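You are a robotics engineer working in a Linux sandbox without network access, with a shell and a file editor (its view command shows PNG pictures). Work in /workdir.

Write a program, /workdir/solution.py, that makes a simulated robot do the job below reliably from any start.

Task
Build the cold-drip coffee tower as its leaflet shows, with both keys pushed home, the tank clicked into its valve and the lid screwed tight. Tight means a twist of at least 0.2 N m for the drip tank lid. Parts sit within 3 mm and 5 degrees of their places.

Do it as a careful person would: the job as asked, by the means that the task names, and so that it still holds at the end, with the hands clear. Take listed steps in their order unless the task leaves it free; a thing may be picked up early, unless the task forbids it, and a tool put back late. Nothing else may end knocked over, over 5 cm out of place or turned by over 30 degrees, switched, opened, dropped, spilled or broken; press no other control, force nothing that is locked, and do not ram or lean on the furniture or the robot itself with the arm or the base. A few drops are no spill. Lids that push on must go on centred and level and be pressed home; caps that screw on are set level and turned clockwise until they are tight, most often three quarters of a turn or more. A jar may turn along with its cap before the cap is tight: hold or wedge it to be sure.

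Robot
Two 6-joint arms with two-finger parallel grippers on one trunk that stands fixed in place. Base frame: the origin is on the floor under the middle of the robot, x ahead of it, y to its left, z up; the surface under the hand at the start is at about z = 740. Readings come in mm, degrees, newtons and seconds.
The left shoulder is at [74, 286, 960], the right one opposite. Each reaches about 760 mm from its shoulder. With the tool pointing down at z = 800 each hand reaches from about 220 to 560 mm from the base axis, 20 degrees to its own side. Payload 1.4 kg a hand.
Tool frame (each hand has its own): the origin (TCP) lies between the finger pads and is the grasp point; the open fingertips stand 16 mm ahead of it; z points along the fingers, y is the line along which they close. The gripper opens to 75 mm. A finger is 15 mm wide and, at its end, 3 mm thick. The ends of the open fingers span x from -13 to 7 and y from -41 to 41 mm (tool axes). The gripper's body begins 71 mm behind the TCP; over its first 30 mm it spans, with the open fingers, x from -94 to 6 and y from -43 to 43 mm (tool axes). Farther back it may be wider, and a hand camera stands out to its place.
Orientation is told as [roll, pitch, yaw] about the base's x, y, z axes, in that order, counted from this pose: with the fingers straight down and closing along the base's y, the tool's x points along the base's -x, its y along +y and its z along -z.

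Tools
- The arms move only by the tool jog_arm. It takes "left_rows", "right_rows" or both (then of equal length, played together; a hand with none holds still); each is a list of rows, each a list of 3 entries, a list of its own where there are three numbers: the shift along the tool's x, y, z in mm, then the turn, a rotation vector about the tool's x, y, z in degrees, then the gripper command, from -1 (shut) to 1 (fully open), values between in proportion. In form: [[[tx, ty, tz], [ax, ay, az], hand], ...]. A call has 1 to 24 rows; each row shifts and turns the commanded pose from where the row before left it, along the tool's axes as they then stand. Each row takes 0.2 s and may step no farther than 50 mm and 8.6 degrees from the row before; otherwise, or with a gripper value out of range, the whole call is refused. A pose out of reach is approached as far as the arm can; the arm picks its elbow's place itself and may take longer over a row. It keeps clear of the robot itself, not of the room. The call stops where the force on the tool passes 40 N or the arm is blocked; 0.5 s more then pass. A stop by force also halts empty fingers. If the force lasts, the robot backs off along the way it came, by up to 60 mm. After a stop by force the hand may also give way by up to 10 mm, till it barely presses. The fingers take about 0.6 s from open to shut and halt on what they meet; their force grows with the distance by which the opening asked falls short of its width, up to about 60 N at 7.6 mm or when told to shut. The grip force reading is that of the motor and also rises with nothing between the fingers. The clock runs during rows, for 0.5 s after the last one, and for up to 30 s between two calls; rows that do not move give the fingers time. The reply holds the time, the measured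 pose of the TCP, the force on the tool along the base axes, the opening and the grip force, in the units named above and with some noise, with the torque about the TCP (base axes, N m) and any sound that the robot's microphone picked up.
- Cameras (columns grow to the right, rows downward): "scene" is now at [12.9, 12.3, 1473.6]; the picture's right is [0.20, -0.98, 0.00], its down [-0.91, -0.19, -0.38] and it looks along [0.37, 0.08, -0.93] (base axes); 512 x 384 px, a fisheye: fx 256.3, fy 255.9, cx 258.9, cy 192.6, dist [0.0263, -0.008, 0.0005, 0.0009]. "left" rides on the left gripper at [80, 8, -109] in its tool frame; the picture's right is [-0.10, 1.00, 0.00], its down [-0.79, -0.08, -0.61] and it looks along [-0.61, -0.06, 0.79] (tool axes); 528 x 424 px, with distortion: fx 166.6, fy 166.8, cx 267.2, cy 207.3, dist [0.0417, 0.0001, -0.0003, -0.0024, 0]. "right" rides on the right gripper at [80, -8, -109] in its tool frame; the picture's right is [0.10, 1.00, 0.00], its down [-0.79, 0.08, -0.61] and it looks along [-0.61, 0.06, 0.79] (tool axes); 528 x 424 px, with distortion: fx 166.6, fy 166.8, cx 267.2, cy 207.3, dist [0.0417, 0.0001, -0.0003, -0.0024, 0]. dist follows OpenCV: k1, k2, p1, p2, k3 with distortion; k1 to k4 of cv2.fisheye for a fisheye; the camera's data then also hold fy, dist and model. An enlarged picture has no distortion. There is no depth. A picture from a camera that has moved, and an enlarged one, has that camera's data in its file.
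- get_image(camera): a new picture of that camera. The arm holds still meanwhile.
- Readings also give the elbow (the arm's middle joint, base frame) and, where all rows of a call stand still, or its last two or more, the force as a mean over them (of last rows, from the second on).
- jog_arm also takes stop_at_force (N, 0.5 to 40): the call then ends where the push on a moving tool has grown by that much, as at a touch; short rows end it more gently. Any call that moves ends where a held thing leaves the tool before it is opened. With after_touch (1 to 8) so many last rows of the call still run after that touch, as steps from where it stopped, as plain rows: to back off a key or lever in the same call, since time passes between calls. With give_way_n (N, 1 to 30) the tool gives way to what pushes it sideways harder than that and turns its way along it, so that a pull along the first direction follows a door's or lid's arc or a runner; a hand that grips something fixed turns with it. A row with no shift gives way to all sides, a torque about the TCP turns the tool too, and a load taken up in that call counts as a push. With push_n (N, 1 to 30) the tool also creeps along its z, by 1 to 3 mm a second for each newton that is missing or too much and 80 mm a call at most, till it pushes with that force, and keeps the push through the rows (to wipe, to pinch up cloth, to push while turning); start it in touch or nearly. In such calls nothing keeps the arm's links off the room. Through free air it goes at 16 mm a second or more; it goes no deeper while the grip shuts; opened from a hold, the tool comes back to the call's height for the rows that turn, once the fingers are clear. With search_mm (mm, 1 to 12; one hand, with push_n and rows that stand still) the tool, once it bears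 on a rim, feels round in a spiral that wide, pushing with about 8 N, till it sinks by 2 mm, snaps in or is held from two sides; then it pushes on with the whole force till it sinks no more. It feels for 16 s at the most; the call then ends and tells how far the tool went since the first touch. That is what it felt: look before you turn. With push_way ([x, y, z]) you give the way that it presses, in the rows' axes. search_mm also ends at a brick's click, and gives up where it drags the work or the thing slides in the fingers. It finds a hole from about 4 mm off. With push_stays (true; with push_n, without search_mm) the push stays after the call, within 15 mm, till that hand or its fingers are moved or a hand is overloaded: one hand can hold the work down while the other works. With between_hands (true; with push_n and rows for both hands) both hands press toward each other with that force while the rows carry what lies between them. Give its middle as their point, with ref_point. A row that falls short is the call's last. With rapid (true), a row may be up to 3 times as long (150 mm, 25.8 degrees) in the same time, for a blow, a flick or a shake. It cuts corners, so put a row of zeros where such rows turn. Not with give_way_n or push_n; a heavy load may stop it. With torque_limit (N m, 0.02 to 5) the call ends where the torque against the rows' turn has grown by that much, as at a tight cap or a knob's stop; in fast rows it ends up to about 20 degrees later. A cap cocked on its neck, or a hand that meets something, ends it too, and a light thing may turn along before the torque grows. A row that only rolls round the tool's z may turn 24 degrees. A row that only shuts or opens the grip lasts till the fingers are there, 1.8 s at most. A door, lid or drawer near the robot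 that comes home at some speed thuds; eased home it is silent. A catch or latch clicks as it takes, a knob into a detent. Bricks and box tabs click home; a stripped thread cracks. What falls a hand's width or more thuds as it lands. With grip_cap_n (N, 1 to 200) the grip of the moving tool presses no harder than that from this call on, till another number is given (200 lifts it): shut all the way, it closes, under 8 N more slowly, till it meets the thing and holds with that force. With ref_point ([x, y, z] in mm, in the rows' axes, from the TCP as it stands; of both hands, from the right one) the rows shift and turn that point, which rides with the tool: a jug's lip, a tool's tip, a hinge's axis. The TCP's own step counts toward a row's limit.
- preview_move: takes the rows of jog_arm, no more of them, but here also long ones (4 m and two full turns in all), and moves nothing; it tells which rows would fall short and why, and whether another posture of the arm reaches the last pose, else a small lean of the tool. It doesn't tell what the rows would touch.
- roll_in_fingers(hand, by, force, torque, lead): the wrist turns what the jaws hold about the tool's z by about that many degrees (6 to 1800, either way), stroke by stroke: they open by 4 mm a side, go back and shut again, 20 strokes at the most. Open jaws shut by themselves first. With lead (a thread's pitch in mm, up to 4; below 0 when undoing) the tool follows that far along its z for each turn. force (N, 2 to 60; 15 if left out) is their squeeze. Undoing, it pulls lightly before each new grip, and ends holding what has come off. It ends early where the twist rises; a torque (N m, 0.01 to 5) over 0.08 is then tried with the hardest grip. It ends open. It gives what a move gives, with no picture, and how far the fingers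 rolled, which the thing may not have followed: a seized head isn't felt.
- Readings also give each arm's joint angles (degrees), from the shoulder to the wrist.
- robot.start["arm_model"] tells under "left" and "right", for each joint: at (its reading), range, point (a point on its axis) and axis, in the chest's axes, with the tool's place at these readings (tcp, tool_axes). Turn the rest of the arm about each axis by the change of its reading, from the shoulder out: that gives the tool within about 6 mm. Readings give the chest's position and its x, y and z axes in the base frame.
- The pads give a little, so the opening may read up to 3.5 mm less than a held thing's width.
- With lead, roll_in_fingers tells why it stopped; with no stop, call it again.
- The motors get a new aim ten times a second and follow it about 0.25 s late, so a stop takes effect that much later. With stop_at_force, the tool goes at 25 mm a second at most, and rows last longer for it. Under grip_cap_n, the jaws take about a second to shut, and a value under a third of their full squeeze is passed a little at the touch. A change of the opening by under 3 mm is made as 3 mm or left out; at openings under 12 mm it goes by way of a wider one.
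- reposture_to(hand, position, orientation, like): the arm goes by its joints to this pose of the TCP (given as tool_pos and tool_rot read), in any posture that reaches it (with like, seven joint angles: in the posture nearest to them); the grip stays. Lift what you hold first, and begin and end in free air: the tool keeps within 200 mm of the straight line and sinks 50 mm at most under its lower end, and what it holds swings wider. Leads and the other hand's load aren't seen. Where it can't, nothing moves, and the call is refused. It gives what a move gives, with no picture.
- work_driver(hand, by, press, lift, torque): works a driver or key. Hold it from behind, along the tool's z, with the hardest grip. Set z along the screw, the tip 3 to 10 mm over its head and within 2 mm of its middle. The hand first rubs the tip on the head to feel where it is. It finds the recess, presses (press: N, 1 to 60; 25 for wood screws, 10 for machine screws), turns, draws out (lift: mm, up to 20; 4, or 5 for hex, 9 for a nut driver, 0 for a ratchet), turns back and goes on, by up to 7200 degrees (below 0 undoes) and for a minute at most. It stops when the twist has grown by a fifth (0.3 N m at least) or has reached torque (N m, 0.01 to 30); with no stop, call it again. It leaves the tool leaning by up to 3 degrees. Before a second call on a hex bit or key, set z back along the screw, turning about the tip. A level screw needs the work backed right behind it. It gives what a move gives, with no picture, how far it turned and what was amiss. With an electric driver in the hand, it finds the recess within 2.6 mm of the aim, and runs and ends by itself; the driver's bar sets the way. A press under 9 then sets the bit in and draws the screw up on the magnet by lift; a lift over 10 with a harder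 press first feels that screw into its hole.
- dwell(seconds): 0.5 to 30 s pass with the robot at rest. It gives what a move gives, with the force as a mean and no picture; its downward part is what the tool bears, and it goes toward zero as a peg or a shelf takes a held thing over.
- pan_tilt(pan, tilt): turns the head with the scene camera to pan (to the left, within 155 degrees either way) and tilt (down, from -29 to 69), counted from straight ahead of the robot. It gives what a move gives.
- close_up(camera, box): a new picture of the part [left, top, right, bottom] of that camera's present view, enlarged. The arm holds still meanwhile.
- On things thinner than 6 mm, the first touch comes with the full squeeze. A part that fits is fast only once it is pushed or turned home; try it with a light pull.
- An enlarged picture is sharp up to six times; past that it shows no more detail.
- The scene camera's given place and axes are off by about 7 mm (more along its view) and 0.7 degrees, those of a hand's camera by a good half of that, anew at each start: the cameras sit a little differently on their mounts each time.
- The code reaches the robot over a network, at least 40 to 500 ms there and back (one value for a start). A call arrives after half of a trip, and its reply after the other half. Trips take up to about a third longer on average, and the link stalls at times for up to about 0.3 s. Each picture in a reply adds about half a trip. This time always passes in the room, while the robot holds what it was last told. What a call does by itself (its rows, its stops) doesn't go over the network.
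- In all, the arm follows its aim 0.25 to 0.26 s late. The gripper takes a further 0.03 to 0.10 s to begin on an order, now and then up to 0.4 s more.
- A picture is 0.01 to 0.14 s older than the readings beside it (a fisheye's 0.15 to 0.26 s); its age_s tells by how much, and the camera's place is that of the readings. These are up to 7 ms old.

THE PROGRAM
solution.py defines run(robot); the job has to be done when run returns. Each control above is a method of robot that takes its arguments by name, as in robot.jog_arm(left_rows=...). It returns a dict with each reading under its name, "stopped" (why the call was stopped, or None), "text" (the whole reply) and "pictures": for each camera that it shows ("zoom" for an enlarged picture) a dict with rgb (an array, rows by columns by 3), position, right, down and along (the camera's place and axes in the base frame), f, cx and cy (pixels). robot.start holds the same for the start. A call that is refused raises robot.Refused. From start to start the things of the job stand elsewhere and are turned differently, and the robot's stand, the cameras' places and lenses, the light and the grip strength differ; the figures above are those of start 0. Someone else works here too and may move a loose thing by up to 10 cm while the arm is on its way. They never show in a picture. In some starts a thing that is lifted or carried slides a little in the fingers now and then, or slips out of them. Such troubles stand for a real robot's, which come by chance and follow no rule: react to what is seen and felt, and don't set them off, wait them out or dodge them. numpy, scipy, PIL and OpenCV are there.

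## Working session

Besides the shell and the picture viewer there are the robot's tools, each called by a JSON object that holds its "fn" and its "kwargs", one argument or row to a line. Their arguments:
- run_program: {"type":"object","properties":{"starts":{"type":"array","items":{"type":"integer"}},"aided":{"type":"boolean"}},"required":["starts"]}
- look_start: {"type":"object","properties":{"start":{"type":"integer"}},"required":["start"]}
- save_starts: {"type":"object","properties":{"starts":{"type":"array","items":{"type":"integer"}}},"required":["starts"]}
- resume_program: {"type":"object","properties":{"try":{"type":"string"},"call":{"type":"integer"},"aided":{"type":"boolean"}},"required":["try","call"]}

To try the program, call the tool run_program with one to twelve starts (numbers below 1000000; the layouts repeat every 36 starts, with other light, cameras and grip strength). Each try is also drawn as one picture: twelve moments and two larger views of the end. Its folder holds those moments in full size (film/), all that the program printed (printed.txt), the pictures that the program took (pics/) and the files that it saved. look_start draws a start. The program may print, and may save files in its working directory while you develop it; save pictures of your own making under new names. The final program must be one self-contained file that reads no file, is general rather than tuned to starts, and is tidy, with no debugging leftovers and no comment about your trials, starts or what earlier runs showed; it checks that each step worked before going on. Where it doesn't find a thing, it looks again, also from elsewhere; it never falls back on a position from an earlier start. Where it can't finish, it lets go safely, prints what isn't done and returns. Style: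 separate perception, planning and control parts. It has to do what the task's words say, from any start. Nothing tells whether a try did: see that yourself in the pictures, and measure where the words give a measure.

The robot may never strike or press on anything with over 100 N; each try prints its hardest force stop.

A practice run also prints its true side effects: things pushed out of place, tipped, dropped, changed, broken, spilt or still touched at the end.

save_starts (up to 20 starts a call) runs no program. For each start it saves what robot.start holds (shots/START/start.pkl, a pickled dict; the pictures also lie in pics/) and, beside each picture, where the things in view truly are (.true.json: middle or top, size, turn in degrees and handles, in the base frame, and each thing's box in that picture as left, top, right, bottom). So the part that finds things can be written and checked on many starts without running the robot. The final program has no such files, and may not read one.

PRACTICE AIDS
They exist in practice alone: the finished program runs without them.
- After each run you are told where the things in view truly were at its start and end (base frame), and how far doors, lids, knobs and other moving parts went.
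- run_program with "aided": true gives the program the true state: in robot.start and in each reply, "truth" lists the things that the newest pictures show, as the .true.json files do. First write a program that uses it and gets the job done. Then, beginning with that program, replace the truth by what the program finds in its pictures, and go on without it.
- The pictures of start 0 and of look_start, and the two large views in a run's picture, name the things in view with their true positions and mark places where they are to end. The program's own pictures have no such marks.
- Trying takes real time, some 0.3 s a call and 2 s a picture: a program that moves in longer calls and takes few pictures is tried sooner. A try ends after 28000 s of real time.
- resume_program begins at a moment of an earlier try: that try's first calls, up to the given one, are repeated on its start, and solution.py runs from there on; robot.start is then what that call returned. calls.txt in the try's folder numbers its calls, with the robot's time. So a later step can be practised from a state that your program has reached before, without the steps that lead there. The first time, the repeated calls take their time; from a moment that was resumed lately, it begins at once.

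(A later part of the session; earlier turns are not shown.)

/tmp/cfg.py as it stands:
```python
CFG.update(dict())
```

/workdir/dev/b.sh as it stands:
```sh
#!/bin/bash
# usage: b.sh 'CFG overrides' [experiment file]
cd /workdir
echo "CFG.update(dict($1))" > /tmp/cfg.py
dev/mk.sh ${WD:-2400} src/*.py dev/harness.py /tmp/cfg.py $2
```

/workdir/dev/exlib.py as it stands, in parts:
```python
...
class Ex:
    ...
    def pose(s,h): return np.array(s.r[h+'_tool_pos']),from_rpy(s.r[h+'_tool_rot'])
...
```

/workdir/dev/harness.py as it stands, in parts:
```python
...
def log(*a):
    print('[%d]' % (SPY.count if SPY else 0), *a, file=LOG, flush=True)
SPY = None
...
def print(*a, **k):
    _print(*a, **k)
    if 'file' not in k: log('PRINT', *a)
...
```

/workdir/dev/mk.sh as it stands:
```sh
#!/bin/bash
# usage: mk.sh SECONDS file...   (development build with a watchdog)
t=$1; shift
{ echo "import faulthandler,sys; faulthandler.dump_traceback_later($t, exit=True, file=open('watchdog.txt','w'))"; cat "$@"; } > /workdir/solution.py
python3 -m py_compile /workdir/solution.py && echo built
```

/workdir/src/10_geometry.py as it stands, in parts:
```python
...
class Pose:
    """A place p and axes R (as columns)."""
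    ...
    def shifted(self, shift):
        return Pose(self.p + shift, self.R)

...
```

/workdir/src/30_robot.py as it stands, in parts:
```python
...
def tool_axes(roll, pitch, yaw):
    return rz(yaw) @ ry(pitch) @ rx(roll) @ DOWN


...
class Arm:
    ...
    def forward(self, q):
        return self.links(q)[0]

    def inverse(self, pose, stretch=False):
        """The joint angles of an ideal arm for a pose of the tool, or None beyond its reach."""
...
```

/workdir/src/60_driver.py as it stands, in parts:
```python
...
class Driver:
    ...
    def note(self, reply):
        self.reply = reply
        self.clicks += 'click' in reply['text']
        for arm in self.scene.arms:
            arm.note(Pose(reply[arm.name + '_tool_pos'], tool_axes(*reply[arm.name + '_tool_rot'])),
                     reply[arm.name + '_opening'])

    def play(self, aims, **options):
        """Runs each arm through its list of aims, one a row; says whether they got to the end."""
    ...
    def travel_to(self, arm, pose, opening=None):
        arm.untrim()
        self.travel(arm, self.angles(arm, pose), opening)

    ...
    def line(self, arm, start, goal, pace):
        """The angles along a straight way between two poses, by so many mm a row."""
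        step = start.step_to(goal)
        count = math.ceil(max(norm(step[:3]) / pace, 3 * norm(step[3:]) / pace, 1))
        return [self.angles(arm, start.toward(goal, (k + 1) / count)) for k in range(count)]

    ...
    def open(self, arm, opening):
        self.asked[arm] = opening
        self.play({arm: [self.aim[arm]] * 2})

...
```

```bash
cd /workdir; grep -v "    fit" runs/020_start0/log.txt | cut -c1-260 | sed -n '1,/===== 5/p' | grep -v sight_base | head -90; cd runs/020_start0/fits; python -c "
import cv2, numpy as np
fs=['0129_refit_31.jpg','0136_check_grip_32.jpg','0179_check_grip_40.jpg','0187_gauge_42.jpg']
ims=[cv2.imread(f) for f in fs]
ims=[cv2.resize(i,None,fx=450/i.shape[0],fy=450/i.shape[0]) for i in ims]
r1=np.hstack(ims[:3]); r2=np.hstack(ims[3:])
w=max(r1.shape[1],r2.shape[1])
cv2.imwrite('/tmp/m.png',np.vstack([np.pad(r,((0,0),(0,w-r.shape[1]),(0,0))) for r in (r1,r2)]))
"
```

```text
[0] ===== 0 finding the parts
[2] travel left [-66.1  11.8  91.6  76.7  90.   -6.1] 75.00 -> None (5.2s) 
[3] travel right [-66.1  11.8  91.6  76.7  90.   -6.1] 75.00 -> None (3.7s) 
[18] discover -> True (29.6s) 
[18] CHECKPOINT 01 call 18
[18] DONE 0 finding the parts: call 18 (+18) t 13 real 41
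[18] truth gaps base [-4.2  0.9  0.1]; upright [-3.7  0.6 -0.3]; key [-5.4  0.2  0. ]; upright [-3.5  1.6 -0.3]; key [-5.2  0.8  0. ]; wide shelf [-2.8  1.9  0.2]; narrow shelf [-4.   0.2  0. ]; carafe [-4.   0.3  0.1]; funnel [-4.4  1.   0.5]; chamber [-4.5 -
[18] ===== 1 calibrating the arms
[19] travel left [ 33.   26.9  84.9  54.2 103.   -6.6] -> None (6.0s) 
[21] travel left [  30.1   30.5   82.2   80.3   72.2 -111.3] -> None (3.1s) 
[23] travel left [ 28.   12.3 118.   15.3  74.1 -78.6] -> None (2.9s) 
[25] travel left [ 14.8   4.1 136.1  -9.4  48.5  -0.1] -> None (3.3s) 
[27] travel left [ -21.5    7.6  118.6   59.3   21.8 -107.6] -> None (3.4s) 
[30] travel left [ 28.8  37.9  63.   76.5  95.6 110. ] -> None (6.1s) 
[32] travel left [ 57.3  19.9 107.7  26.2 144.   80.4] -> None (3.4s) 
[35] travel left [-66.1  11.8  91.6  76.7  90.   -6.1] 75.00 -> None (5.6s) 
[37] travel right [37.2 27.  78.1 43.9 80.4 10.9] -> None (5.1s) 
[39] travel right [ 43.4  37.9  43.4  67.   78.1 -66.1] -> None (3.6s) 
[41] travel right [34.  57.4 39.8 71.1 80.6 69.5] -> None (4.2s) 
[43] travel right [ 63.9  55.7  48.9  70.7 149.9 108.1] -> None (2.7s) 
[46] travel right [ 54.    8.3 134.  -20.3 112.9 -13. ] -> None (5.8s) 
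[48] travel right [ 10.6  -1.5 137.8 -13.9  40.7 -53. ] -> None (2.9s) 
[50] travel right [  -0.4   24.5   91.    62.6   24.2 -101.8] -> None (2.9s) 
[53] travel right [-66.1  11.8  91.6  76.7  90.   -6.1] 75.00 -> None (5.8s) 
[53] CHECKPOINT 02 call 53
[53] DONE 1 calibrating the arms: call 53 (+35) t 124 real 124
[53] truth gaps base [-4.2  0.9  0.1]; upright [-3.7  0.6 -0.3]; key [-5.4  0.2  0. ]; upright [-3.5  1.6 -0.3]; key [-5.2  0.8  0. ]; wide shelf [-2.8  1.9  0.2]; narrow shelf [-4.   0.2  0. ]; carafe [-4.   0.3  0.1]; funnel [-4.4  1.   0.5]; chamber [-4.5 -
[53] ===== 2 seating the carafe
[56]  check_base -> True (0.8s) 
[56]  strayed [View,View] -> [] (0.1s) 
[56] all_in_place -> True (2.5s) 
[56]  pick -> Hold(left t30 w58@[ 0.  0. 38.] c0.0 o75) (0.2s) 
[58]   travel left [47.8 47.9 73.5 25.1 89.5  1.5] 75.00 -> None (6.2s) 
[59]   sight left carafe -> True (0.7s) 
[63]    settle left P[ 449.8 -116.6  778.1] [ 0.  0. 10.] -> 2.59 (2.6s) 
[64]   close_in left carafe Grasp [-0.4  0.4  0.9] -> None (7.1s) openings 55.9 74.9
[66]   check_grip left -> 0.75 (1.2s) 
[66]  pick carafe Hold(left t30 w58@[ 0.  0. 38.] c0.0 o75) -> None (17.5s) openings 56.2 74.9
[66] fetch carafe Purpose -> Hold(left t30 w57@[-0.8 -0.7 35.9] c0.0 o69) (17.7s) openings 56.2 74.9
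[67]  travel left [ 36.2  27.2 110.8   9.1  92.8   6.6] None -> None (8.2s) 
[68]  check_grip left -> 0.71 (0.9s) 
[70]  gauge 8 -> [0.76,0.85] (2.5s) off 25.5 aside [-0.2  0.3  0. ] turn [-0.   0.2 -0.2] lead [ 0.2 -0.2 -0.2  0.5  0.2  0.2] F [-1.  -2.4 -1.2]
[70] CHECKPOINT 02p call 70
[70] present -> None (12.1s) off 25.5 aside [-0.2  0.3  0. ] turn [-0.   0.2 -0.2] lead [ 0.2 -0.2 -0.2  0.5  0.2  0.2] F [-1.  -2.4 -1.2]
[73]   gauge 8 -> [0.74,0.83] (2.3s) off 14.2 aside [0.  0.4 0. ] turn [-0.4  0.2 -0.1] lead [ 0.2  0.4 -0.3  0.5  0.2  0.2] F [ 1.   2.3 -0.6]
[74]   settle left P[417.7  50.6 802.3] [16.9  0.5 30.8] 0.70 [ 0.  0. -1.] -> 0.38 (2.1s) 
[74]  hover 8 -> None (7.7s) off 11.3 aside [-0.4 -0.1  0. ] turn [-0.2  0.1 -0.2] lead [ 0.2  0.4 -0.5  0.8  0.2  0.3] F [2.  4.1 0. ]
[76]   advance 3.20 2.00 -> True (3.7s) off 3.9 aside [-0.9 -1.2  0. ] turn [ 0.3 -0.1 -0. ] lead [ 0.1  0.5  0.4  0.8 -0.   0. ] F [0.9 0.2 1.3]
[76]  work_in 3.20 2.00 -> True (3.7s) off 3.9 aside [-0.9 -1.2  0. ] turn [ 0.3 -0.1 -0. ] lead [ 0.1  0.5  0.4  0.8 -0.   0. ] F [0.9 0.2 1.3]
[76] enter 8 -> None (11.4s) off 3.9 aside [-0.9 -1.2  0. ] turn [ 0.3 -0.1 -0. ] lead [ 0.1  0.5  0.4  0.8 -0.   0. ] F [0.9 0.2 1.3]
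[78]  advance -3 3.00 -> False (4.1s) off 3.3 aside [-0.7 -1.2  0. ] turn [ 0.2 -0.  -0.1] lead [0.1 1.4 0.7 0.9 0.1 0.1] F [0.3 0.6 4. ]
[79]   advance 1.50 3.00 -> False (1.7s) off 3.3 aside [-0.7 -1.3  0. ] turn [ 0.2 -0.  -0.1] lead [0.1 1.4 0.7 0.9 0.1 0.1] F [-0.2 -0.4  5. ]
[80]   stir 1.50 3.00 -> None (6.4s) off 2.8 aside [-0.2 -0.6  0. ] turn [ 0.2  0.1 -0.1] lead [ 0.   1.   0.6  1.4  0.1 -0. ] F [-0.4  0.5  3.2]
[81]   advance 1.50 3.00 -> False (1.5s) off 2.7 aside [-0.2 -0.6  0. ] turn [ 0.2  0.1 -0. ] lead [-0.   1.2  0.7  1.1  0.1 -0. ] F [0.4 1.5 3.7]
[82]   stir 3.00 3.00 -> None (6.5s) off 0.4 aside [-0. -0.  0.] turn [-0.1  0.1 -0.1] lead [-0.1  0.8  0.3  2.2  0.   0.1] F [-1.5 -4.8  0.4]
[83]   advance 1.50 3.00 -> True (2.5s) off -0.2 aside [-0.2 -0.   0. ] turn [-0.   0.1 -0. ] lead [ 0.   0.9  0.5  1.9 -0.  -0. ] F [ 0.8 -0.5  1. ]
[83]  work_in 1.50 3.00 -> True (18.6s) off -0.2 aside [-0.2 -0.   0. ] turn [-0.   0.1 -0. ] lead [ 0.   0.9  0.5  1.9 -0.  -0. ] F [ 0.8 -0.5  1. ]
[83] go_home -> None (22.7s) off -0.2 aside [-0.2 -0.   0. ] turn [-0.   0.1 -0. ] lead [ 0.   0.9  0.5  1.9 -0.  -0. ] F [ 0.8 -0.5  1. ]
[86]  let_go left 69.40 [-0.4  0.2  0.9] base -> None (2.9s) openings 69.1 74.9
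[86] release -> None (4.3s) off 0.0 aside [0. 0. 0.] turn [0. 0. 0.] lead [ 0.2 -0.5 -0.1  0.9  0.2  0.2] F [-0.  -1.3 -2.1]
[88]  inspect left carafe [base] [418.6  50.7 764.1] 65 -> 0.71 (1.8s) 
[88] verify -> None (1.8s) off 0.0 aside [0. 0. 0.] turn [0. 0. 0.] lead [ 0.2 -0.5 -0.1  0.9  0.2  0.2] F [-0.  -1.3 -2.1]
[88] CHECKPOINT 03 call 88
[88] DONE 2 seating the carafe: call 88 (+35) t 176 real 197
[88] truth gaps base [-4.4  0.7  0.1]; upright [-3.7  0.6 -0.3]; key [-5.4  0.2  0. ]; upright [-3.5  1.6 -0.3]; key [-5.2  0.8  0. ]; wide shelf [-2.8  1.9  0.2]; narrow shelf [-4.   0.2  0. ]; carafe [-4.4  0.7  0.1]; funnel [-4.4  1.   0.5]; chamber [-4.5 -
[88] ===== 3 seating the funnel
[90] travel left [-66.1  11.8  91.6  76.7  90.   -6.1] 75.00 -> None (7.1s) 
[93]  check_base -> True (0.8s) 
[93]  strayed [View,View] -> [] (0.1s) 
[93] all_in_place -> True (2.3s) 
[93]  pick -> Hold(left t15 w48@[-2.3  0.  22.2] c0.4 o68) (4.0s) 
[95]   travel left [66.6 44.8 77.8 38.9 89.3  5.3] 68 -> None (10.3s) 
[96]   sight left funnel -> True (0.8s) 
[100]    settle left P[ 257.  -140.5  762.2] [ 0.  0. 10.] -> 3.12 (2.4s) 
[101]   close_in left funnel Grasp [-0.1  0.2  1. ] -> None (7.8s) openings 46.8 74.9
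[103]   check_grip left -> 0.75 (0.8s) 
[103]  pick funnel Hold(left t15 w48@[-2.3  0.  22.2] c0.4 o68) -> None (22.4s) openings 46.8 74.9
[103] fetch funnel Purpose -> Hold(left t14 w48@[-4.5 -0.8 19.7] c2.3 o60) (26.5s) openings 46.8 74.9
[104]  travel left [35.1 33.5 85.3 43.8 86.4 -8.6] None -> None (5.9s) 
[105]  check_grip left -> 0.74 (0.7s) 
[107]  gauge 8 -> [0.79,0.73] (2.0s) off 25.0 aside [ 2.3 -1.9  0. ] turn [ 0.4 -0.4  0.1] lead [-0.4 -0.4 -0.1  0.4 -0.3 -0.1] F [-0.5 -1.5  1.1]
[107] CHECKPOINT 03p call 107
[107] present -> None (9.1s) off 25.0 aside [ 2.3 -1.9  0. ] turn [ 0.4 -0.4  0.1] lead [-0.4 -0.4 -0.1  0.4 -0.3 -0.1] F [-0.5 -1.5  1.1]
[110]   gauge 8 -> [0.75,0.69] (1.8s) off 9.2 aside [ 1.2 -1.4  0. ] turn [ 0.7 -0.1 -0.5] lead [-0.1 -0.1 -0.1  0.3 -0.  -0.3] F [-2.3 -4.6 -0.8]
[113]   settle left P[415.6  52.7 850.5] [ 1.6  0.4 19.6] 0.70 [ 0.  0. -1.] -> 0.67 (5.1s) 
[113]  hover 8 -> None (9.7s) off 9.7 aside [-0.3 -0.4  0. ] turn [ 0.5 -0.2 -0.4] lead [-0.1 -0.5 -0.3  0.3 -0.2 -0.1] F [-1.1 -0.6 -0.3]
[114]   advance 3.20 2.00 -> True (2.2s) off 3.4 aside [-0.9 -2.2  0. ] turn [ 0.6 -0.2 -0.1] lead [-0.1  0.2  0.1  0.5  0.1  0.1] F [-0.5 -0.   0.6]
[114]  work_in 3.20 2.00 -> True (2.2s) off 3.4 aside [-0.9 -2.2  0. ] turn [ 0.6 -0.2 -0.1] lead [-0.1  0.2  0.1  0.5  0.1  0.1] F [-0.5 -0.   0.6]
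[114] enter 8 -> None (12.0s) off 3.4 aside [-0.9 -2.2  0. ] turn [ 0.6 -0.2 -0.1] lead [-0.1  0.2  0.1  0.5  0.1  0.1] F [-0.5 -0.   0.6]
[116]  advance -3 3.00 -> True (5.3s) off -2.1 aside [-0.9 -2.5  0. ] turn [ 0.5 -0.2 -0.1] lead [-0.1  1.1  0.7 -0.2  0.1  0.1] F [ 0.2 -1.3  5.9]
```

View /tmp/m.png

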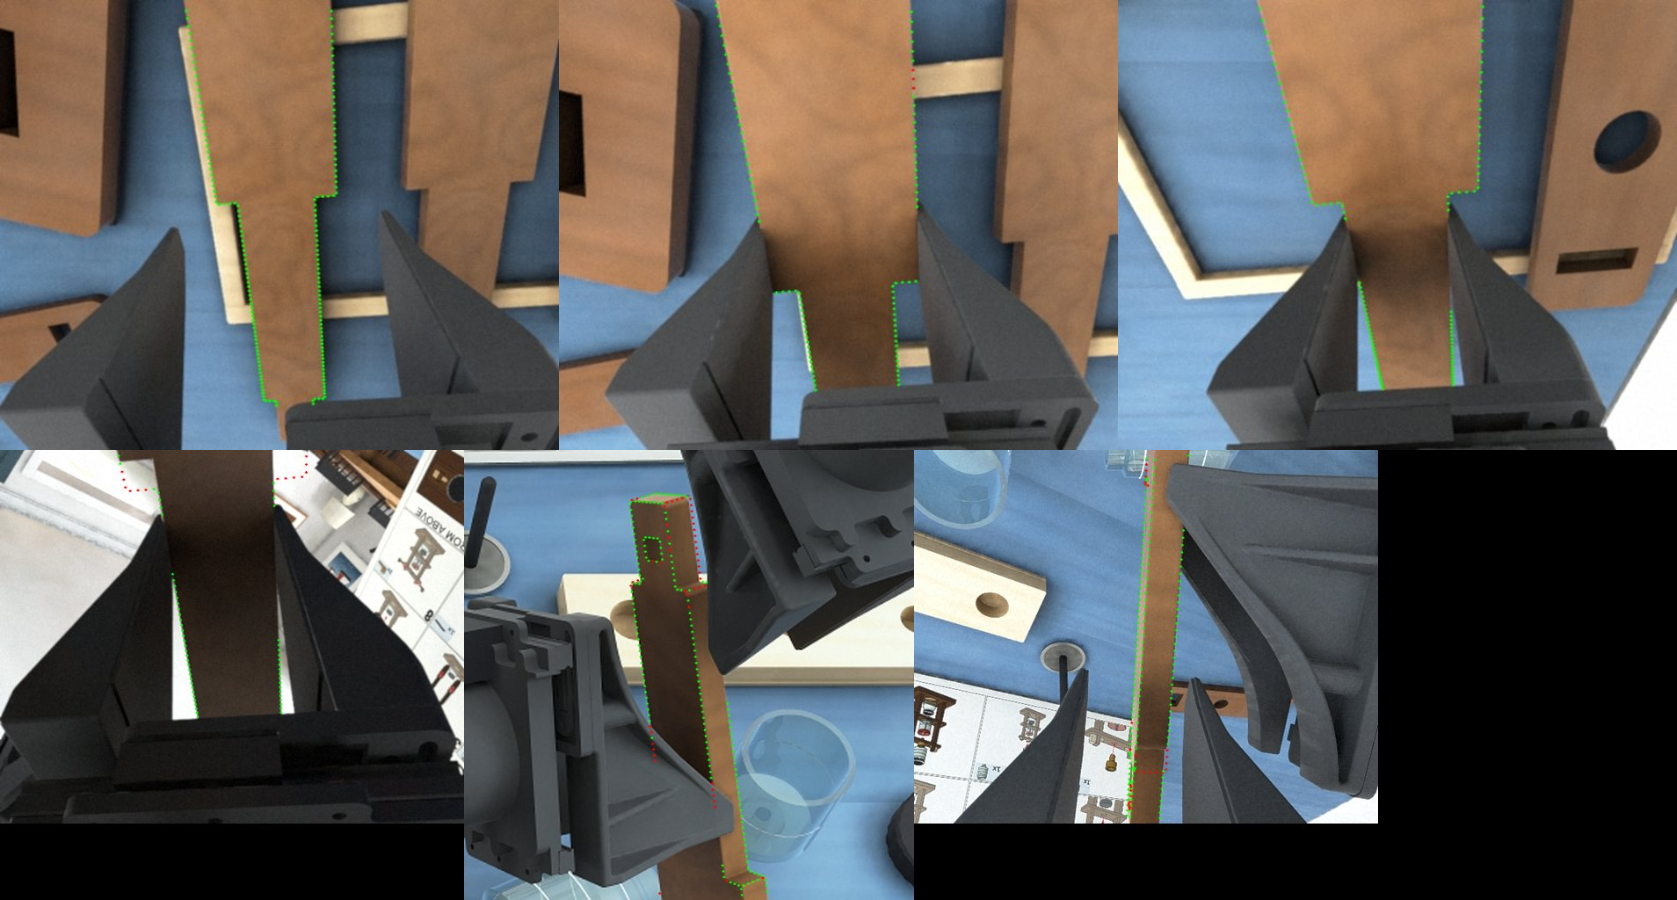

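```bash
cd /workdir; cat dev/dv.py; python - <<'E'
import numpy as np
np.set_printoptions(precision=2,suppress=True,linewidth=200)
rows=[l.split() for l in open('runs/020_start0/q.txt')]
for r in rows:
    c=int(r[0])
    if 58<=c<=64 or 95<=c<=101 or 128<=c<=134 or 143<=c<=149 or 199<=c<=205:
        v=np.array(r[4:],float); print(c,r[1],r[2],r[3],'aim',v[:6],'lead',v[:6]-v[6:12],'F',v[12:15])
E
```

```text
# development helpers
import glob,pickle,sys,time,json,os
from PIL import Image, ImageDraw
def src(*names):
    return ''.join(open(f).read() for f in sorted(glob.glob('/workdir/src/*.py')) if not names or os.path.basename(f)[:2] in names)
def load(n): return pickle.load(open(glob.glob(f'/workdir/runs/{n}*/log.pkl')[0],'rb'))
def campose(p):
    import numpy as np
    R=np.c_[p['right'],p['down'],p['along']];u,_,v=np.linalg.svd(R);return p['position'],u@v
def draw(fit,view,s=1.5,flip=False):
    import numpy as np, cv2
    im=cv2.resize(view.rgb,None,fx=s,fy=s,interpolation=cv2.INTER_CUBIC)
    fit.collect()
    for v,b,P,T,K in fit.sets:
        if v is not view: continue
        px,n,_=fit.linearise(v,b,P,T);o,c=v.edge_offsets(px,n,K,2)
        for q,oo,cc in zip(px,o,c):
            cv2.circle(im,tuple(int(x) for x in np.round(((q+0.5)*s-0.5)*16)),16,(0,255,0) if abs(oo)<1.3 and cc>0.4 else (255,0,0),-1,cv2.LINE_AA,4)
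    return im[::-1,::-1] if flip else im
def sheet(ims,cols,out='/tmp/m.png'):
    w=max(i.shape[1] for i in ims);h=max(i.shape[0] for i in ims)
    M=Image.new('RGB',(w*cols,h*((len(ims)+cols-1)//cols)))
    for k,i in enumerate(ims): M.paste(Image.fromarray(i),(k%cols*w,k//cols*h))
    M.save(out)
58 1 - 35 aim [47.82 47.85 73.49 25.13 89.46  1.46] lead [-0.31  0.97 -0.85  0.56 -0.47 -0.05] F [ 0.4 -0.2  0.2]
60 1 - 9 aim [47.33 58.77 64.46 23.04 89.19  1.05] lead [-0.19  0.67 -0.83  0.14 -0.33 -0.05] F [-1.5  0.8  0.5]
61 1 - 2 aim [47.2  59.07 64.15 23.04 89.19  1.05] lead [-0.16  0.46 -0.48  0.29 -0.31  0.  ] F [-1.5  2.2  1.2]
62 1 - 2 aim [47.17 58.97 64.4  23.04 89.19  1.05] lead [-0.06  0.3  -0.1   0.22 -0.24  0.11] F [-0.4 -0.3  0.3]
63 1 - 2 aim [47.22 58.85 64.7  23.04 89.19  1.05] lead [-0.03  0.09 -0.25  0.26 -0.1   0.  ] F [-4.6  4.4  0.8]
64 1 - 5 aim [47.22 58.85 64.7  23.04 89.19  1.05] lead [-0.11  0.18 -0.39  0.4  -0.13  0.1 ] F [ 0.2 -0.8  0.1]
95 1 - 36 aim [66.63 44.76 77.82 38.87 89.3   5.35] lead [ 0.14  0.62 -0.95  0.41 -0.12 -0.05] F [-1.6  6.4 -0.3]
97 1 - 8 aim [66.47 53.17 75.45 32.51 89.28  5.19] lead [-0.09  0.53 -1.    0.65 -0.06 -0.16] F [-2.6  6.4  1.1]
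98 1 - 2 aim [66.5  53.4  74.93 33.01 89.28  5.19] lead [ 0.03  0.13 -0.25  0.29 -0.11 -0.09] F [-1.   3.   0.9]
99 1 - 2 aim [66.56 53.23 75.21 33.01 89.28  5.19] lead [ 0.06 -0.01  0.05  0.35 -0.03 -0.1 ] F [0.2 0.1 0. ]
100 1 - 2 aim [66.6  53.06 75.54 33.01 89.28  5.19] lead [ 0.01 -0.15 -0.36  0.56 -0.08 -0.11] F [0.7 0.  0.2]
101 1 - 5 aim [66.6  53.06 75.54 33.01 89.28  5.19] lead [ 0.06 -0.19 -0.02  0.07  0.02  0.12] F [-0.7  1.  -0.2]
128 1 - 25 aim [ 7.79 68.32 39.23 84.49 84.78 11.89] lead [ 0.38  0.16 -0.08  2.29 -0.21  0.04] F [ 1.5  0.2 -0.9]
130 1 - 8 aim [ 8.36 67.19 54.02 71.04 84.69 12.25] lead [ 0.35  0.07 -0.03 -0.09 -0.19  0.22] F [-8.6  1.6  1.2]
131 1 - 2 aim [ 8.7  67.09 53.93 71.04 84.69 12.25] lead [ 0.19 -0.1   0.54 -0.2  -0.3   0.19] F [ 2.5 -0.1 -0.3]
132 1 - 2 aim [ 8.71 67.   54.2  71.04 84.69 12.25] lead [ 0.11 -0.31  0.06  0.17 -0.27  0.13] F [ 2.5 -0.6 -0.6]
133 1 - 2 aim [ 8.65 66.65 54.28 71.04 84.69 12.25] lead [ 0.14 -0.53 -0.11  0.35  0.02  0.12] F [ 2.6  0.5 -0.6]
134 1 - 5 aim [ 8.65 66.65 54.28 71.04 84.69 12.25] lead [ 0.15 -0.63  0.12  0.25  0.12  0.12] F [1.3 0.4 0.5]
145 1 upright 2 aim [ 21.85  33.85 109.15  -0.23  15.53 -57.14] lead [ 0.07 -0.06 -0.26 -0.71 -0.36  0.62] F [-1.4 -0.1 -0.7]
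146 1 upright 2 aim [ 21.92  33.94 108.98  -0.23  15.53 -57.14] lead [ 0.14  0.03 -0.42 -0.71 -0.36  0.62] F [-1.4 -0.8 -0.6]
147 1 upright 2 aim [ 21.98  34.04 108.81  -0.23  15.53 -57.14] lead [ 0.13 -0.22 -0.23 -1.1  -0.41  0.72] F [-2.4  1.2 -0.5]
148 1 upright 2 aim [ 22.05  33.78 109.1   -0.72  15.53 -57.14] lead [ 0.14 -0.51 -0.53  0.44 -0.38 -0.31] F [ 2.3 -0.4 -2.7]
149 1 upright 3 aim [ 21.84  34.95 109.78  -0.2   16.81 -57.19] lead [ 0.03  0.43 -0.13  1.02  0.61 -0.19] F [-0.5 -1.2  0.2]
199 -1 upright 3 aim [ 58.68  49.9   47.19  57.23 143.58  59.88] lead [-0.16 -0.06 -0.1   0.28 -1.06  0.17] F [-0.7 -1.9  0.1]
201 -1 upright 2 aim [ 58.81  49.31  48.69  55.73 143.58  59.88] lead [-0.05 -0.5   1.17 -1.08 -1.05  0.05] F [0.8 1.9 2.1]
202 -1 upright 2 aim [ 58.92  48.77  50.19  54.23 143.58  59.88] lead [ 0.06  0.19  0.37 -0.77 -0.92  0.5 ] F [2.3 4.5 3.8]
203 -1 upright 2 aim [ 59.01  49.06  50.51  53.63 143.58  59.88] lead [ 0.02  0.53  0.44 -1.14 -1.02  0.58] F [-0.4  2.1  4.3]
204 -1 upright 2 aim [ 59.07  49.41  50.64  53.16 143.58  59.88] lead [ 0.01  0.84  0.5  -1.53 -1.14  0.57] F [-1.6 -2.7  2.4]
205 -1 upright 3 aim [ 59.03  49.51  50.09  54.91 144.1   59.22] lead [ 0.06  0.8   0.19  0.2  -0.71  0.31] F [-0.4 -0.3  2.9]
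```

```bash
cd /workdir; ls runs/020_start0 | head -40 | tr '\n' ' '; ls runs/020_start0/pics | head -12 | tr '\n' ' '; sed -n 56,62p runs/020_start0/calls.txt | cut -c1-600; cat runs/020_start0/pics/059*.json | head -c 900
```

```text
calls.txt ck_01.pkl ck_02.pkl ck_02p.pkl ck_03.pkl ck_03p.pkl ck_04.pkl ck_05.pkl ck_05p.pkl ck_06.pkl ck_06p.pkl film film.png fits log.txt pics printed.txt q.txt solution.py watchdog.txt 000_left.json 000_left.png 000_right.json 000_right.png 000_scene.json 000_scene.png 007_scene.json 007_scene.png 008_zoom.json 008_zoom.png 009_zoom.json 009_zoom.png 56 124.7 s close_up
57 129.8 s jog_arm
58 133.8 s jog_arm
59 134.0 s close_up
60 136.7 s jog_arm
61 137.8 s jog_arm
62 138.8 s jog_armcat: 'runs/020_start0/pics/059*.json': No such file or directory
```

```bash
cd /workdir; cat > dev/ex10.py <<'E'
def experiment(job, state):
    d, arm = job.driver, job.scene.left
    np.set_printoptions(precision=2)
    log('wall', time.time())
    start = Pose((400, 100, 900), tool_axes(0, -25, -30))
    d.travel_to(arm, start)
    def watch(label):
        q0, p0 = arm.q, arm.reading.p
        r = SPY.close_up(camera='left', box=[200, 150, 300, 250])
        cam = np.array(r['pictures']['zoom']['position'])
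        s = ['cam %s' % (cam - arm.reading(arm.lens)), 'keys %s' % ('left_tool_pos' in r)]
        for k in range(3):
            d.play({arm: [d.aim[arm]]}); s.append('%s' % (arm.reading.p - p0))
        log(label, 'lead0', d.aim[arm] - q0, 'lead', d.aim[arm] - arm.q, *s)
    watch('travel')
    for pace in (8, 4):
        for extra in (0, 1, 2):
            for goal in (start.shifted(-Z * 55), start):
                way = [arm.q] + d.line(arm, arm.tool.pose, goal, pace)
                aims = [q + d.FRICTION * np.clip((q - last) / 0.1, -1, 1) for last, q in zip(way, way[1:])]
                d.play({arm: aims + aims[-1:] * extra})
                watch('pace %d extra %d miss %s' % (pace, extra, goal.p - arm.tool.pose.p))
    log('wall', time.time())
    return True
E
WD=900 dev/b.sh '' dev/ex10.py
```

```text
built
```

{"fn": "run_program", "kwargs": {
  "starts": [0,1,2],
  "aided": true
}}

```text
start 0: the program ran to its end; ended at 75 s after 65 calls; force stops 0; side effects: none; picture: runs/021_start0/film.png
truly, at the start (base frame, mm): coffee tower base middle [423.0, 50.0, 752.0], turned -102.0 degrees; stepped upright middle [498.0, 222.0, 754.0], turned -84.0 degrees; tusk key middle [268.0, 73.0, 751.0], turned -132.0 degrees; stepped upright middle [489.0, 309.0, 754.0], turned -84.0 degrees; tusk key middle [299.0, -306.0, 751.0], turned -90.0 degrees; wide shelf middle [465.0, 399.0, 753.0], turned 6.0 degrees; narrow shelf middle [585.0, 41.0, 745.0], turned 103.0 degrees; coffee carafe middle [452.0, -119.0, 776.0], turned -176.0 degrees; carafe funnel middle [262.0, -143.0, 749.0], turned -26.0 degrees; grounds chamber middle [421.0, -281.0, 780.0], turned 135.0 degrees; mesh filter middle [589.0, -154.0, 777.0], turned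 -10.0 degrees; drip spreader middle [280.0, -29.0, 748.0], turned 138.0 degrees; drip valve middle [548.0, -466.0, 762.0], turned 79.0 degrees; drip tank middle [357.0, -170.0, 769.0], turned 179.0 degrees; drip tank lid middle [414.0, -379.0, 747.0], turned -89.0 degrees; draining block middle [540.0, -305.0, 749.0], turned -90.0 degrees
truly, at the end (base frame, mm): coffee tower base middle [423.0, 50.0, 752.0], turned -102.0 degrees; stepped upright middle [498.0, 222.0, 754.0], turned -84.0 degrees; tusk key middle [268.0, 73.0, 751.0], turned -132.0 degrees; stepped upright middle [489.0, 309.0, 754.0], turned -84.0 degrees; tusk key middle [299.0, -306.0, 751.0], turned -90.0 degrees; wide shelf middle [465.0, 399.0, 753.0], turned 6.0 degrees; narrow shelf middle [585.0, 41.0, 745.0], turned 103.0 degrees; coffee carafe middle [452.0, -119.0, 776.0], turned -176.0 degrees; carafe funnel middle [262.0, -143.0, 749.0], turned -26.0 degrees; grounds chamber middle [421.0, -281.0, 780.0], turned 135.0 degrees; mesh filter middle [589.0, -154.0, 777.0], turned -10.0 degrees; drip spreader middle [280.0, -29.0, 748.0], turned 138.0 degrees; drip valve middle [548.0, -466.0, 762.0], turned 79.0 degrees; drip tank middle [357.0, -170.0, 769.0], turned 179.0 degrees; drip tank lid middle [414.0, -379.0, 747.0], turned -89.0 degrees; batten rest middle [472.0, 313.0, 744.0], turned -84.0 degrees

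start 1: the program ran to its end; ended at 85 s after 65 calls; force stops 0; side effects: none; picture: runs/021_start1/film.png
truly, at the start (base frame, mm): coffee tower base middle [383.0, 145.0, 752.0], turned 83.0 degrees; stepped upright middle [431.0, 324.0, 754.0], turned -86.0 degrees; tusk key middle [249.0, 312.0, 751.0], turned -136.0 degrees; stepped upright middle [425.0, 412.0, 754.0], turned -86.0 degrees; tusk key middle [283.0, 195.0, 751.0], turned -87.0 degrees; wide shelf middle [405.0, 502.0, 753.0], turned 4.0 degrees; narrow shelf middle [600.0, 56.0, 745.0], turned -87.0 degrees; coffee carafe middle [493.0, -109.0, 776.0], turned -85.0 degrees; carafe funnel middle [361.0, -54.0, 749.0], turned -95.0 degrees; grounds chamber middle [577.0, -151.0, 785.0], turned -82.0 degrees; mesh filter middle [421.0, -337.0, 777.0], turned 52.0 degrees; drip spreader middle [263.0, 21.0, 748.0], turned -101.0 degrees; drip valve middle [503.0, -363.0, 762.0], turned -35.0 degrees; drip tank middle [342.0, -185.0, 769.0], turned 78.0 degrees; drip tank lid middle [513.0, 8.0, 747.0], turned 31.0 degrees; biscuit railing middle [285.0, -470.0, 764.0], turned -90.0 degrees
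truly, at the end (base frame, mm): coffee tower base middle [383.0, 145.0, 752.0], turned 83.0 degrees; stepped upright middle [431.0, 324.0, 754.0], turned -86.0 degrees; tusk key middle [249.0, 312.0, 751.0], turned -136.0 degrees; stepped upright middle [425.0, 412.0, 754.0], turned -86.0 degrees; tusk key middle [283.0, 195.0, 751.0], turned -87.0 degrees; wide shelf middle [405.0, 502.0, 753.0], turned 4.0 degrees; narrow shelf middle [600.0, 56.0, 745.0], turned -87.0 degrees; coffee carafe middle [493.0, -109.0, 776.0], turned -85.0 degrees; carafe funnel middle [361.0, -54.0, 749.0], turned -95.0 degrees; grounds chamber middle [577.0, -151.0, 785.0], turned -82.0 degrees; mesh filter middle [421.0, -337.0, 777.0], turned 52.0 degrees; drip spreader middle [263.0, 21.0, 748.0], turned -101.0 degrees; drip valve middle [503.0, -363.0, 762.0], turned -35.0 degrees; drip tank middle [342.0, -185.0, 769.0], turned 78.0 degrees; drip tank lid middle [513.0, 8.0, 747.0], turned 31.0 degrees; biscuit railing middle [285.0, -470.0, 764.0], turned -90.0 degrees

start 2: the program ran to its end; ended at 91 s after 65 calls; force stops 0; side effects: none; picture: runs/021_start2/film.png
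truly, at the start (base frame, mm): coffee tower base middle [380.0, -25.0, 752.0], turned -90.0 degrees; stepped upright middle [424.0, 151.0, 754.0], turned -99.0 degrees; tusk key middle [192.0, -31.0, 751.0], turned -92.0 degrees; stepped upright middle [438.0, 238.0, 754.0], turned -99.0 degrees; tusk key middle [428.0, -174.0, 751.0], turned -46.0 degrees; wide shelf middle [438.0, 331.0, 753.0], turned -9.0 degrees; narrow shelf middle [576.0, 19.0, 745.0], turned 7.0 degrees; coffee carafe middle [263.0, -220.0, 776.0], turned 128.0 degrees; carafe funnel middle [247.0, -112.0, 749.0], turned -148.0 degrees; grounds chamber middle [610.0, -193.0, 780.0], turned -63.0 degrees; mesh filter middle [362.0, -252.0, 777.0], turned 46.0 degrees; drip spreader middle [400.0, -508.0, 748.0], turned -87.0 degrees; drip valve middle [499.0, -181.0, 762.0], turned -16.0 degrees; drip tank middle [387.0, -361.0, 769.0], turned -128.0 degrees; drip tank lid middle [262.0, -321.0, 747.0], turned 50.0 degrees; batten rest middle [422.0, 246.0, 744.0], turned -99.0 degrees
truly, at the end (base frame, mm): coffee tower base middle [380.0, -25.0, 752.0], turned -90.0 degrees; stepped upright middle [424.0, 151.0, 754.0], turned -99.0 degrees; tusk key middle [192.0, -31.0, 751.0], turned -92.0 degrees; stepped upright middle [438.0, 238.0, 754.0], turned -99.0 degrees; tusk key middle [428.0, -174.0, 751.0], turned -46.0 degrees; wide shelf middle [438.0, 331.0, 753.0], turned -9.0 degrees; narrow shelf middle [576.0, 19.0, 745.0], turned 7.0 degrees; coffee carafe middle [263.0, -220.0, 776.0], turned 128.0 degrees; carafe funnel middle [247.0, -112.0, 749.0], turned -148.0 degrees; grounds chamber middle [610.0, -193.0, 780.0], turned -63.0 degrees; mesh filter middle [362.0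, -252.0, 777.0], turned 46.0 degrees; drip spreader middle [400.0, -508.0, 748.0], turned -87.0 degrees; drip valve middle [499.0, -181.0, 762.0], turned -16.0 degrees; drip tank middle [387.0, -361.0, 769.0], turned -128.0 degrees; drip tank lid middle [262.0, -321.0, 747.0], turned 50.0 degrees; batten rest middle [422.0, 246.0, 744.0], turned -99.0 degrees
```

```bash
cd /workdir; for s in 0 1 2; do cut -c1-300 runs/021_start$s/log.txt; done
```

```text
[0] wall 1798771158.7116623
[1] travel left [ 29.86  16.63 104.47  33.82  89.16   0.26] None -> None (2.2s) 
[5] travel lead0 [-0.11  0.04  0.08 -0.2  -0.03 -0.16] lead [-0.12 -0.05  0.12 -0.25 -0.08 -0.27] cam [-0.13  0.13 -0.04] keys False [ 0.   0.2 -0.5] [ 0.   0.2 -0.5] [-0.1  0.  -0.4]
[10] pace 8 extra 0 miss [ 0.44  0.8  -0.73] lead0 [-0.08  0.32  0.07 -0.09 -0.07 -0.25] lead [-0.08  0.35  0.03 -0.08 -0.07 -0.24] cam [-0.22 -0.21  0.48] keys False [-0.1  0.   0. ] [-0.1  0.   0. ] [-0.1  0.1  0. ]
[15] pace 8 extra 0 miss [ 1.2  -0.53  2.61] lead0 [ 0.01 -0.36 -0.4   0.21 -0.13 -0.16] lead [-0.03 -0.38 -0.33  0.16 -0.15 -0.2 ] cam [ 0.08 -0.37  0.43] keys False [ 0.  -0.3  0.1] [ 0.  -0.3  0.2] [ 0.  -0.3  0.2]
[20] pace 8 extra 1 miss [ 0.39 -0.36 -0.35] lead0 [-0.06  0.45 -0.25  0.2  -0.14 -0.14] lead [-0.07  0.47 -0.27  0.21 -0.15 -0.15] cam [0.06 0.02 0.57] keys False [-0.1  0.   0. ] [-0.1  0.   0. ] [-0.1  0.   0. ]
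[25] pace 8 extra 1 miss [ 0.83 -0.21  3.51] lead0 [-0.06 -0.21 -0.91  0.98 -0.14 -0.14] lead [-0.04 -0.17 -0.83  0.95 -0.13 -0.13] cam [ 0.16 -0.07  0.55] keys False [0.4 0.  0.6] [0.4 0.  0.6] [ 0.4 -0.1  0.7]
[30] pace 8 extra 2 miss [ 0.05 -0.18 -1.05] lead0 [-0.05  0.58 -0.31  0.33 -0.13 -0.11] lead [-0.05  0.59 -0.35  0.36 -0.14 -0.12] cam [-0.05  0.11  0.28] keys False [-0.1  0.  -0.1] [-0.1  0.  -0.1] [-0.1  0.  -0.1]
[35] pace 8 extra 2 miss [ 0.76 -0.16  2.11] lead0 [-0.05 -0.22 -0.55  0.52 -0.13 -0.13] lead [-0.05 -0.23 -0.48  0.47 -0.14 -0.14] cam [0.26 0.09 0.35] keys False [0.1 0.  0.1] [ 0.1 -0.1  0.1] [ 0.1 -0.1  0.2]
[40] pace 4 extra 0 miss [-0.36  0.13 -1.34] lead0 [-0.08  0.38  0.11 -0.09 -0.09 -0.05] lead [-0.06  0.34  0.07 -0.11 -0.08 -0.03] cam [-0.06 -0.05  0.37] keys False [-0.3  0.2 -0.4] [-0.3  0.3 -0.4] [-0.3  0.3 -0.5]
[45] pace 4 extra 0 miss [ 1.2  -0.38  1.81] lead0 [-0.05  0.06 -0.89  0.78 -0.08 -0.02] lead [-0.05  0.04 -0.87  0.78 -0.08 -0.02] cam [-0.26 -0.09  0.26] keys False [ 0.   0.  -0.1] [0.1 0.  0. ] [0.1 0.  0. ]
[50] pace 4 extra 1 miss [-0.11 -0.07 -0.44] lead0 [-0.06  0.48 -0.33  0.44 -0.08 -0.02] lead [-0.04  0.48 -0.43  0.44 -0.07 -0.  ] cam [-0.26 -0.06  0.48] keys False [-0.5  0.3 -0.5] [-0.5  0.3 -0.5] [-0.5  0.4 -0.5]
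[55] pace 4 extra 1 miss [ 1.67 -0.8   3.61] lead0 [ 0.09 -0.01 -1.2   1.07  0.04  0.02] lead [ 0.05 -0.01 -1.02  0.98  0.12 -0.02] cam [-0.04 -0.23  0.87] keys False [ 0.2 -0.7  0.8] [ 0.2 -0.7  0.8] [ 0.3 -0.8  0.9]
[60] pace 4 extra 2 miss [ 0.18 -0.3  -0.24] lead0 [ 0.12  0.53 -0.45  0.52  0.07  0.04] lead [ 0.13  0.46 -0.35  0.38  0.08  0.06] cam [-0.15 -0.05  0.6 ] keys False [0.  0.1 0. ] [ 0.   0.1 -0.1] [ 0.   0.1 -0.1]
[65] pace 4 extra 2 miss [ 1.11 -0.53  3.81] lead0 [ 0.12 -0.07 -1.19  1.22  0.07  0.04] lead [ 0.11 -0.02 -1.27  1.34  0.06  0.04] cam [0.06 0.02 0.58] keys False [0. 0. 0.] [ 0.1 -0.1  0.1] [ 0.1 -0.1  0.1]
[65] wall 1798771216.5852668
[0] wall 1798771158.7617748
[1] travel left [ 29.86  16.63 104.47  33.82  89.16   0.26] None -> None (2.1s) 
[5] travel lead0 [-0.06  0.32  0.08 -0.08 -0.21 -0.12] lead [-0.01  0.28 -0.03 -0.03 -0.13 -0.16] cam [-0.34  0.43 -0.24] keys False [-0.2  0.3 -0.7] [-0.3  0.3 -0.7] [-0.3  0.3 -0.8]
[10] pace 8 extra 0 miss [-1.01 -0.89 -1.55] lead0 [ 0.06  0.26  0.39 -0.45 -0.11 -0.06] lead [ 0.05  0.27  0.36 -0.42 -0.11 -0.07] cam [-0.04  0.03  0.35] keys False [0. 0. 0.] [0. 0. 0.] [-0.1  0.  -0.1]
[15] pace 8 extra 0 miss [ 1.04 -1.76  2.19] lead0 [ 0.18 -0.32 -0.34  0.01 -0.1  -0.04] lead [-0.01 -0.34 -0.07 -0.14 -0.13 -0.12] cam [-0.42 -1.41  1.22] keys False [ 0.1 -1.5  1. ] [ 0.1 -1.5  1.1] [ 0.1 -1.5  1.1]
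[20] pace 8 extra 1 miss [-0.13 -0.82 -1.45] lead0 [-0.02  0.46  0.06 -0.21 -0.09 -0.03] lead [-0.    0.46  0.03 -0.19 -0.09 -0.01] cam [-0.46  0.21  0.16] keys False [0.  0.1 0. ] [ 0.   0.1 -0.1] [ 0.   0.1 -0.1]
[25] pace 8 extra 1 miss [ 0.24 -0.55  1.81] lead0 [-0.08 -0.4  -0.18  0.13 -0.11 -0.07] lead [-0.09 -0.42 -0.11  0.08 -0.11 -0.08] cam [-0.45  0.33  0.53] keys False [0.  0.  0.1] [ 0.1 -0.1  0.2] [ 0.1 -0.1  0.2]
[30] pace 8 extra 2 miss [-0.55 -0.59 -2.15] lead0 [-0.01  0.37  0.39 -0.56 -0.08  0.  ] lead [-0.01  0.38  0.36 -0.53 -0.08 -0.  ] cam [-0.35  0.16  0.15] keys False [-0.1  0.  -0.1] [-0.1  0.  -0.1] [-0.1  0.  -0.1]
[35] pace 8 extra 2 miss [ 0.68 -0.75  1.41] lead0 [-0.1  -0.12 -0.5   0.38 -0.08  0.01] lead [-0.1  -0.11 -0.47  0.33 -0.08  0.01] cam [-0.47  0.05  0.25] keys False [0.  0.  0.1] [0.  0.  0.1] [0.  0.  0.2]
[40] pace 4 extra 0 miss [ 0.26 -0.34 -2.35] lead0 [-0.12  0.64  0.01 -0.24 -0.03  0.1 ] lead [-0.09  0.63 -0.01 -0.22 -0.01  0.13] cam [-0.49  0.11  0.47] keys False [0.1 0.2 0. ] [0.1 0.2 0. ] [ 0.1  0.2 -0.1]
[45] pace 4 extra 0 miss [ 1.59 -0.46  2.21] lead0 [-0.01 -0.28 -0.42  0.14  0.09  0.12] lead [ 0.   -0.31 -0.35  0.11  0.09  0.13] cam [-0.47  0.25  0.24] keys False [0.1 0.1 0. ] [0.1 0.1 0.1] [0.2 0.  0.1]
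[50] pace 4 extra 1 miss [ 0.83 -0.51 -0.15] lead0 [ 0.03  0.38 -0.14 -0.04  0.12  0.17] lead [ 0.03  0.39 -0.18 -0.01  0.12  0.16] cam [-0.27 -0.07  0.17] keys False [-0.1  0.  -0.1] [-0.1  0.  -0.1] [-0.1  0.  -0.1]
[55] pace 4 extra 1 miss [ 1.76 -0.7   3.91] lead0 [ 0.08 -0.18 -1.    0.83  0.1   0.11] lead [ 0.1  -0.12 -1.05  0.93  0.1   0.13] cam [-0.35  0.11  0.26] keys False [0.1 0.  0.1] [0.1 0.  0.1] [0.2 0.  0.2]
[60] pace 4 extra 2 miss [ 0.52 -0.42 -0.95] lead0 [ 0.    0.54 -0.22  0.08  0.06  0.05] lead [ 0.01  0.54 -0.28  0.13  0.07  0.05] cam [-0.46 -0.11  0.38] keys False [ 0.   0.  -0.1] [-0.1  0.  -0.1] [-0.1  0.1 -0.2]
[65] pace 4 extra 2 miss [ 2.36 -1.19  2.2 ] lead0 [ 0.11 -0.06 -0.7   0.21  0.1   0.12] lead [ 0.11  0.01 -0.77  0.31  0.11  0.13] cam [-0.55  0.23  0.14] keys False [0.1 0.  0.1] [0.1 0.  0.1] [0.1 0.  0.2]
[65] wall 1798771220.562597
[0] wall 1798771158.1374054
[1] travel left [ 29.86  16.63 104.47  33.82  89.16   0.26] None -> None (1.9s) 
[5] travel lead0 [ 0.05  0.04  0.19 -0.31  0.09 -0.11] lead [ 0.08  0.04  0.17 -0.29  0.06 -0.18] cam [-0.52  0.04 -0.12] keys False [ 0.1  0.2 -0.1] [ 0.1  0.2 -0.1] [ 0.1  0.2 -0.1]
[10] pace 8 extra 0 miss [ 1.52 -0.95 -1.75] lead0 [ 0.18  0.78 -0.32 -0.15  0.16 -0.02] lead [ 0.18  0.76 -0.33 -0.13  0.16 -0.02] cam [-0.52  0.03  0.29] keys False [0. 0. 0.] [0. 0. 0.] [ 0.   0.  -0.1]
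[15] pace 8 extra 0 miss [ 1.71 -0.5   1.31] lead0 [ 0.07 -0.11 -0.44  0.11  0.12 -0.11] lead [ 0.01 -0.14 -0.38  0.08  0.13 -0.08] cam [-0.72 -0.05  0.27] keys False [-0.2 -0.4  0. ] [-0.2 -0.4  0.1] [-0.1 -0.5  0.1]
[20] pace 8 extra 1 miss [ 0.39 -0.03 -0.94] lead0 [-0.04  0.35  0.11 -0.25  0.12 -0.11] lead [-0.04  0.28  0.19 -0.36  0.11 -0.12] cam [-0.04  0.21  0.29] keys False [ 0.   0.  -0.1] [-0.1  0.  -0.1] [-0.1  0.  -0.2]
[25] pace 8 extra 1 miss [ 1.63 -0.66  2.41] lead0 [ 0.06 -0.18 -0.61  0.35  0.05 -0.04] lead [-0.1  -0.18 -0.56  0.3   0.03 -0.1 ] cam [-0.73 -0.66  0.35] keys False [-0.5 -1.   0.1] [-0.5 -1.   0.1] [-0.5 -1.   0.2]
[30] pace 8 extra 2 miss [ 1.07 -0.71 -0.55] lead0 [ 0.01  0.42 -0.06 -0.25  0.02 -0.06] lead [ 0.02  0.42 -0.12 -0.2   0.03 -0.05] cam [-0.23  0.03  0.46] keys False [ 0.   0.  -0.1] [ 0.   0.1 -0.1] [-0.1  0.1 -0.2]
[35] pace 8 extra 2 miss [ 1.79 -0.59  2.31] lead0 [-0.09 -0.31 -0.37  0.04 -0.02 -0.17] lead [-0.1  -0.32 -0.31 -0.02 -0.02 -0.17] cam [-0.63  0.15  0.64] keys False [0.  0.  0.1] [ 0.  -0.1  0.2] [ 0.1 -0.1  0.2]
[40] pace 4 extra 0 miss [ 0.39 -0.27 -2.05] lead0 [-0.03  0.49  0.2  -0.48  0.   -0.1 ] lead [-0.01  0.5   0.18 -0.48  0.01 -0.09] cam [-0.24  0.47  0.47] keys False [0.  0.1 0.1] [0.  0.1 0. ] [0.  0.1 0. ]
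[45] pace 4 extra 0 miss [ 0.92 -0.03  2.91] lead0 [-0.11 -0.41 -0.44  0.4   0.01 -0.08] lead [-0.12 -0.42 -0.42  0.39  0.   -0.1 ] cam [-0.35  0.27  0.25] keys False [ 0.   0.  -0.1] [0. 0. 0.] [ 0.  -0.1  0. ]
[50] pace 4 extra 1 miss [-0.04 -0.29 -1.34] lead0 [ 0.19  0.34  0.22 -0.37  0.09  0.1 ] lead [ 0.19  0.33  0.21 -0.35  0.09  0.1 ] cam [-0.14 -0.03  0.17] keys False [0. 0. 0.] [ 0.   0.  -0.1] [ 0.   0.  -0.1]
[55] pace 4 extra 1 miss [ 1.08 -1.06  2.6 ] lead0 [ 0.19 -0.33 -0.44  0.22  0.1   0.11] lead [ 0.2  -0.34 -0.39  0.17  0.1   0.12] cam [-0.43  0.1   0.54] keys False [0.1 0.  0.1] [0.1 0.  0.2] [0.1 0.  0.2]
[60] pace 4 extra 2 miss [ 0.88 -1.48 -0.56] lead0 [ 0.24  0.59 -0.37  0.08  0.12  0.16] lead [ 0.23  0.53 -0.28 -0.05  0.11  0.15] cam [-0.14  0.22  0.58] keys False [-0.1  0.  -0.1] [-0.1  0.  -0.1] [-0.1  0.  -0.1]
[65] pace 4 extra 2 miss [ 0.96 -1.18  1.2 ] lead0 [ 0.15 -0.17 -0.34  0.06  0.02  0.16] lead [ 0.14 -0.19 -0.27  0.01  0.02  0.15] cam [-0.45  0.03  0.33] keys False [ 0.1 -0.1  0.1] [ 0.1 -0.1  0.2] [ 0.1 -0.1  0.2]
[65] wall 1798771223.9391255
```

```bash
cd /workdir; cat > dev/ex11.py <<'E'
def experiment(job, state):
    d, arm = job.driver, job.scene.left
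    np.set_printoptions(precision=2)
    start = Pose((400, 100, 900), tool_axes(0, -25, -30))
    d.travel_to(arm, start)
    cmd = arm.forward(d.aim[arm])
    def go(label, shift, rows=1, still=0):
        nonlocal cmd
        s = cmd.R.T @ np.array(shift, float) / rows
        r = SPY.jog_arm(left_rows=[[s.tolist(), [0, 0, 0], 1]] * rows + [[[0, 0, 0], [0, 0, 0], 1]] * still)
        d.note(r); cmd = cmd.shifted(shift)
        log(label, 'cmd', cmd.p - start.p, 'read-cmd', arm.reading.p - cmd.p, 'lead', arm.inverse(cmd) - arm.q, 'F', np.array(r['left_wrist_force']), 'T', np.array(r['left_torque']))
    for k in range(3): go('still', (0, 0, 0))
    for k in range(8): go('tiny', (0.02 * (-1) ** k, 0, 0))
    for k in range(14): go('up.4', (0, 0, 0.4))
    for k in range(14): go('dn.4', (0, 0, -0.4))
    for k in range(12): go('y.4x3', (0, 0.4, 0), 3)
    for k in range(6): go('x3', (3 * (-1) ** k, 0, 0), 3)
    return True
E
WD=900 dev/b.sh '' dev/ex11.py
```

```text
built
```

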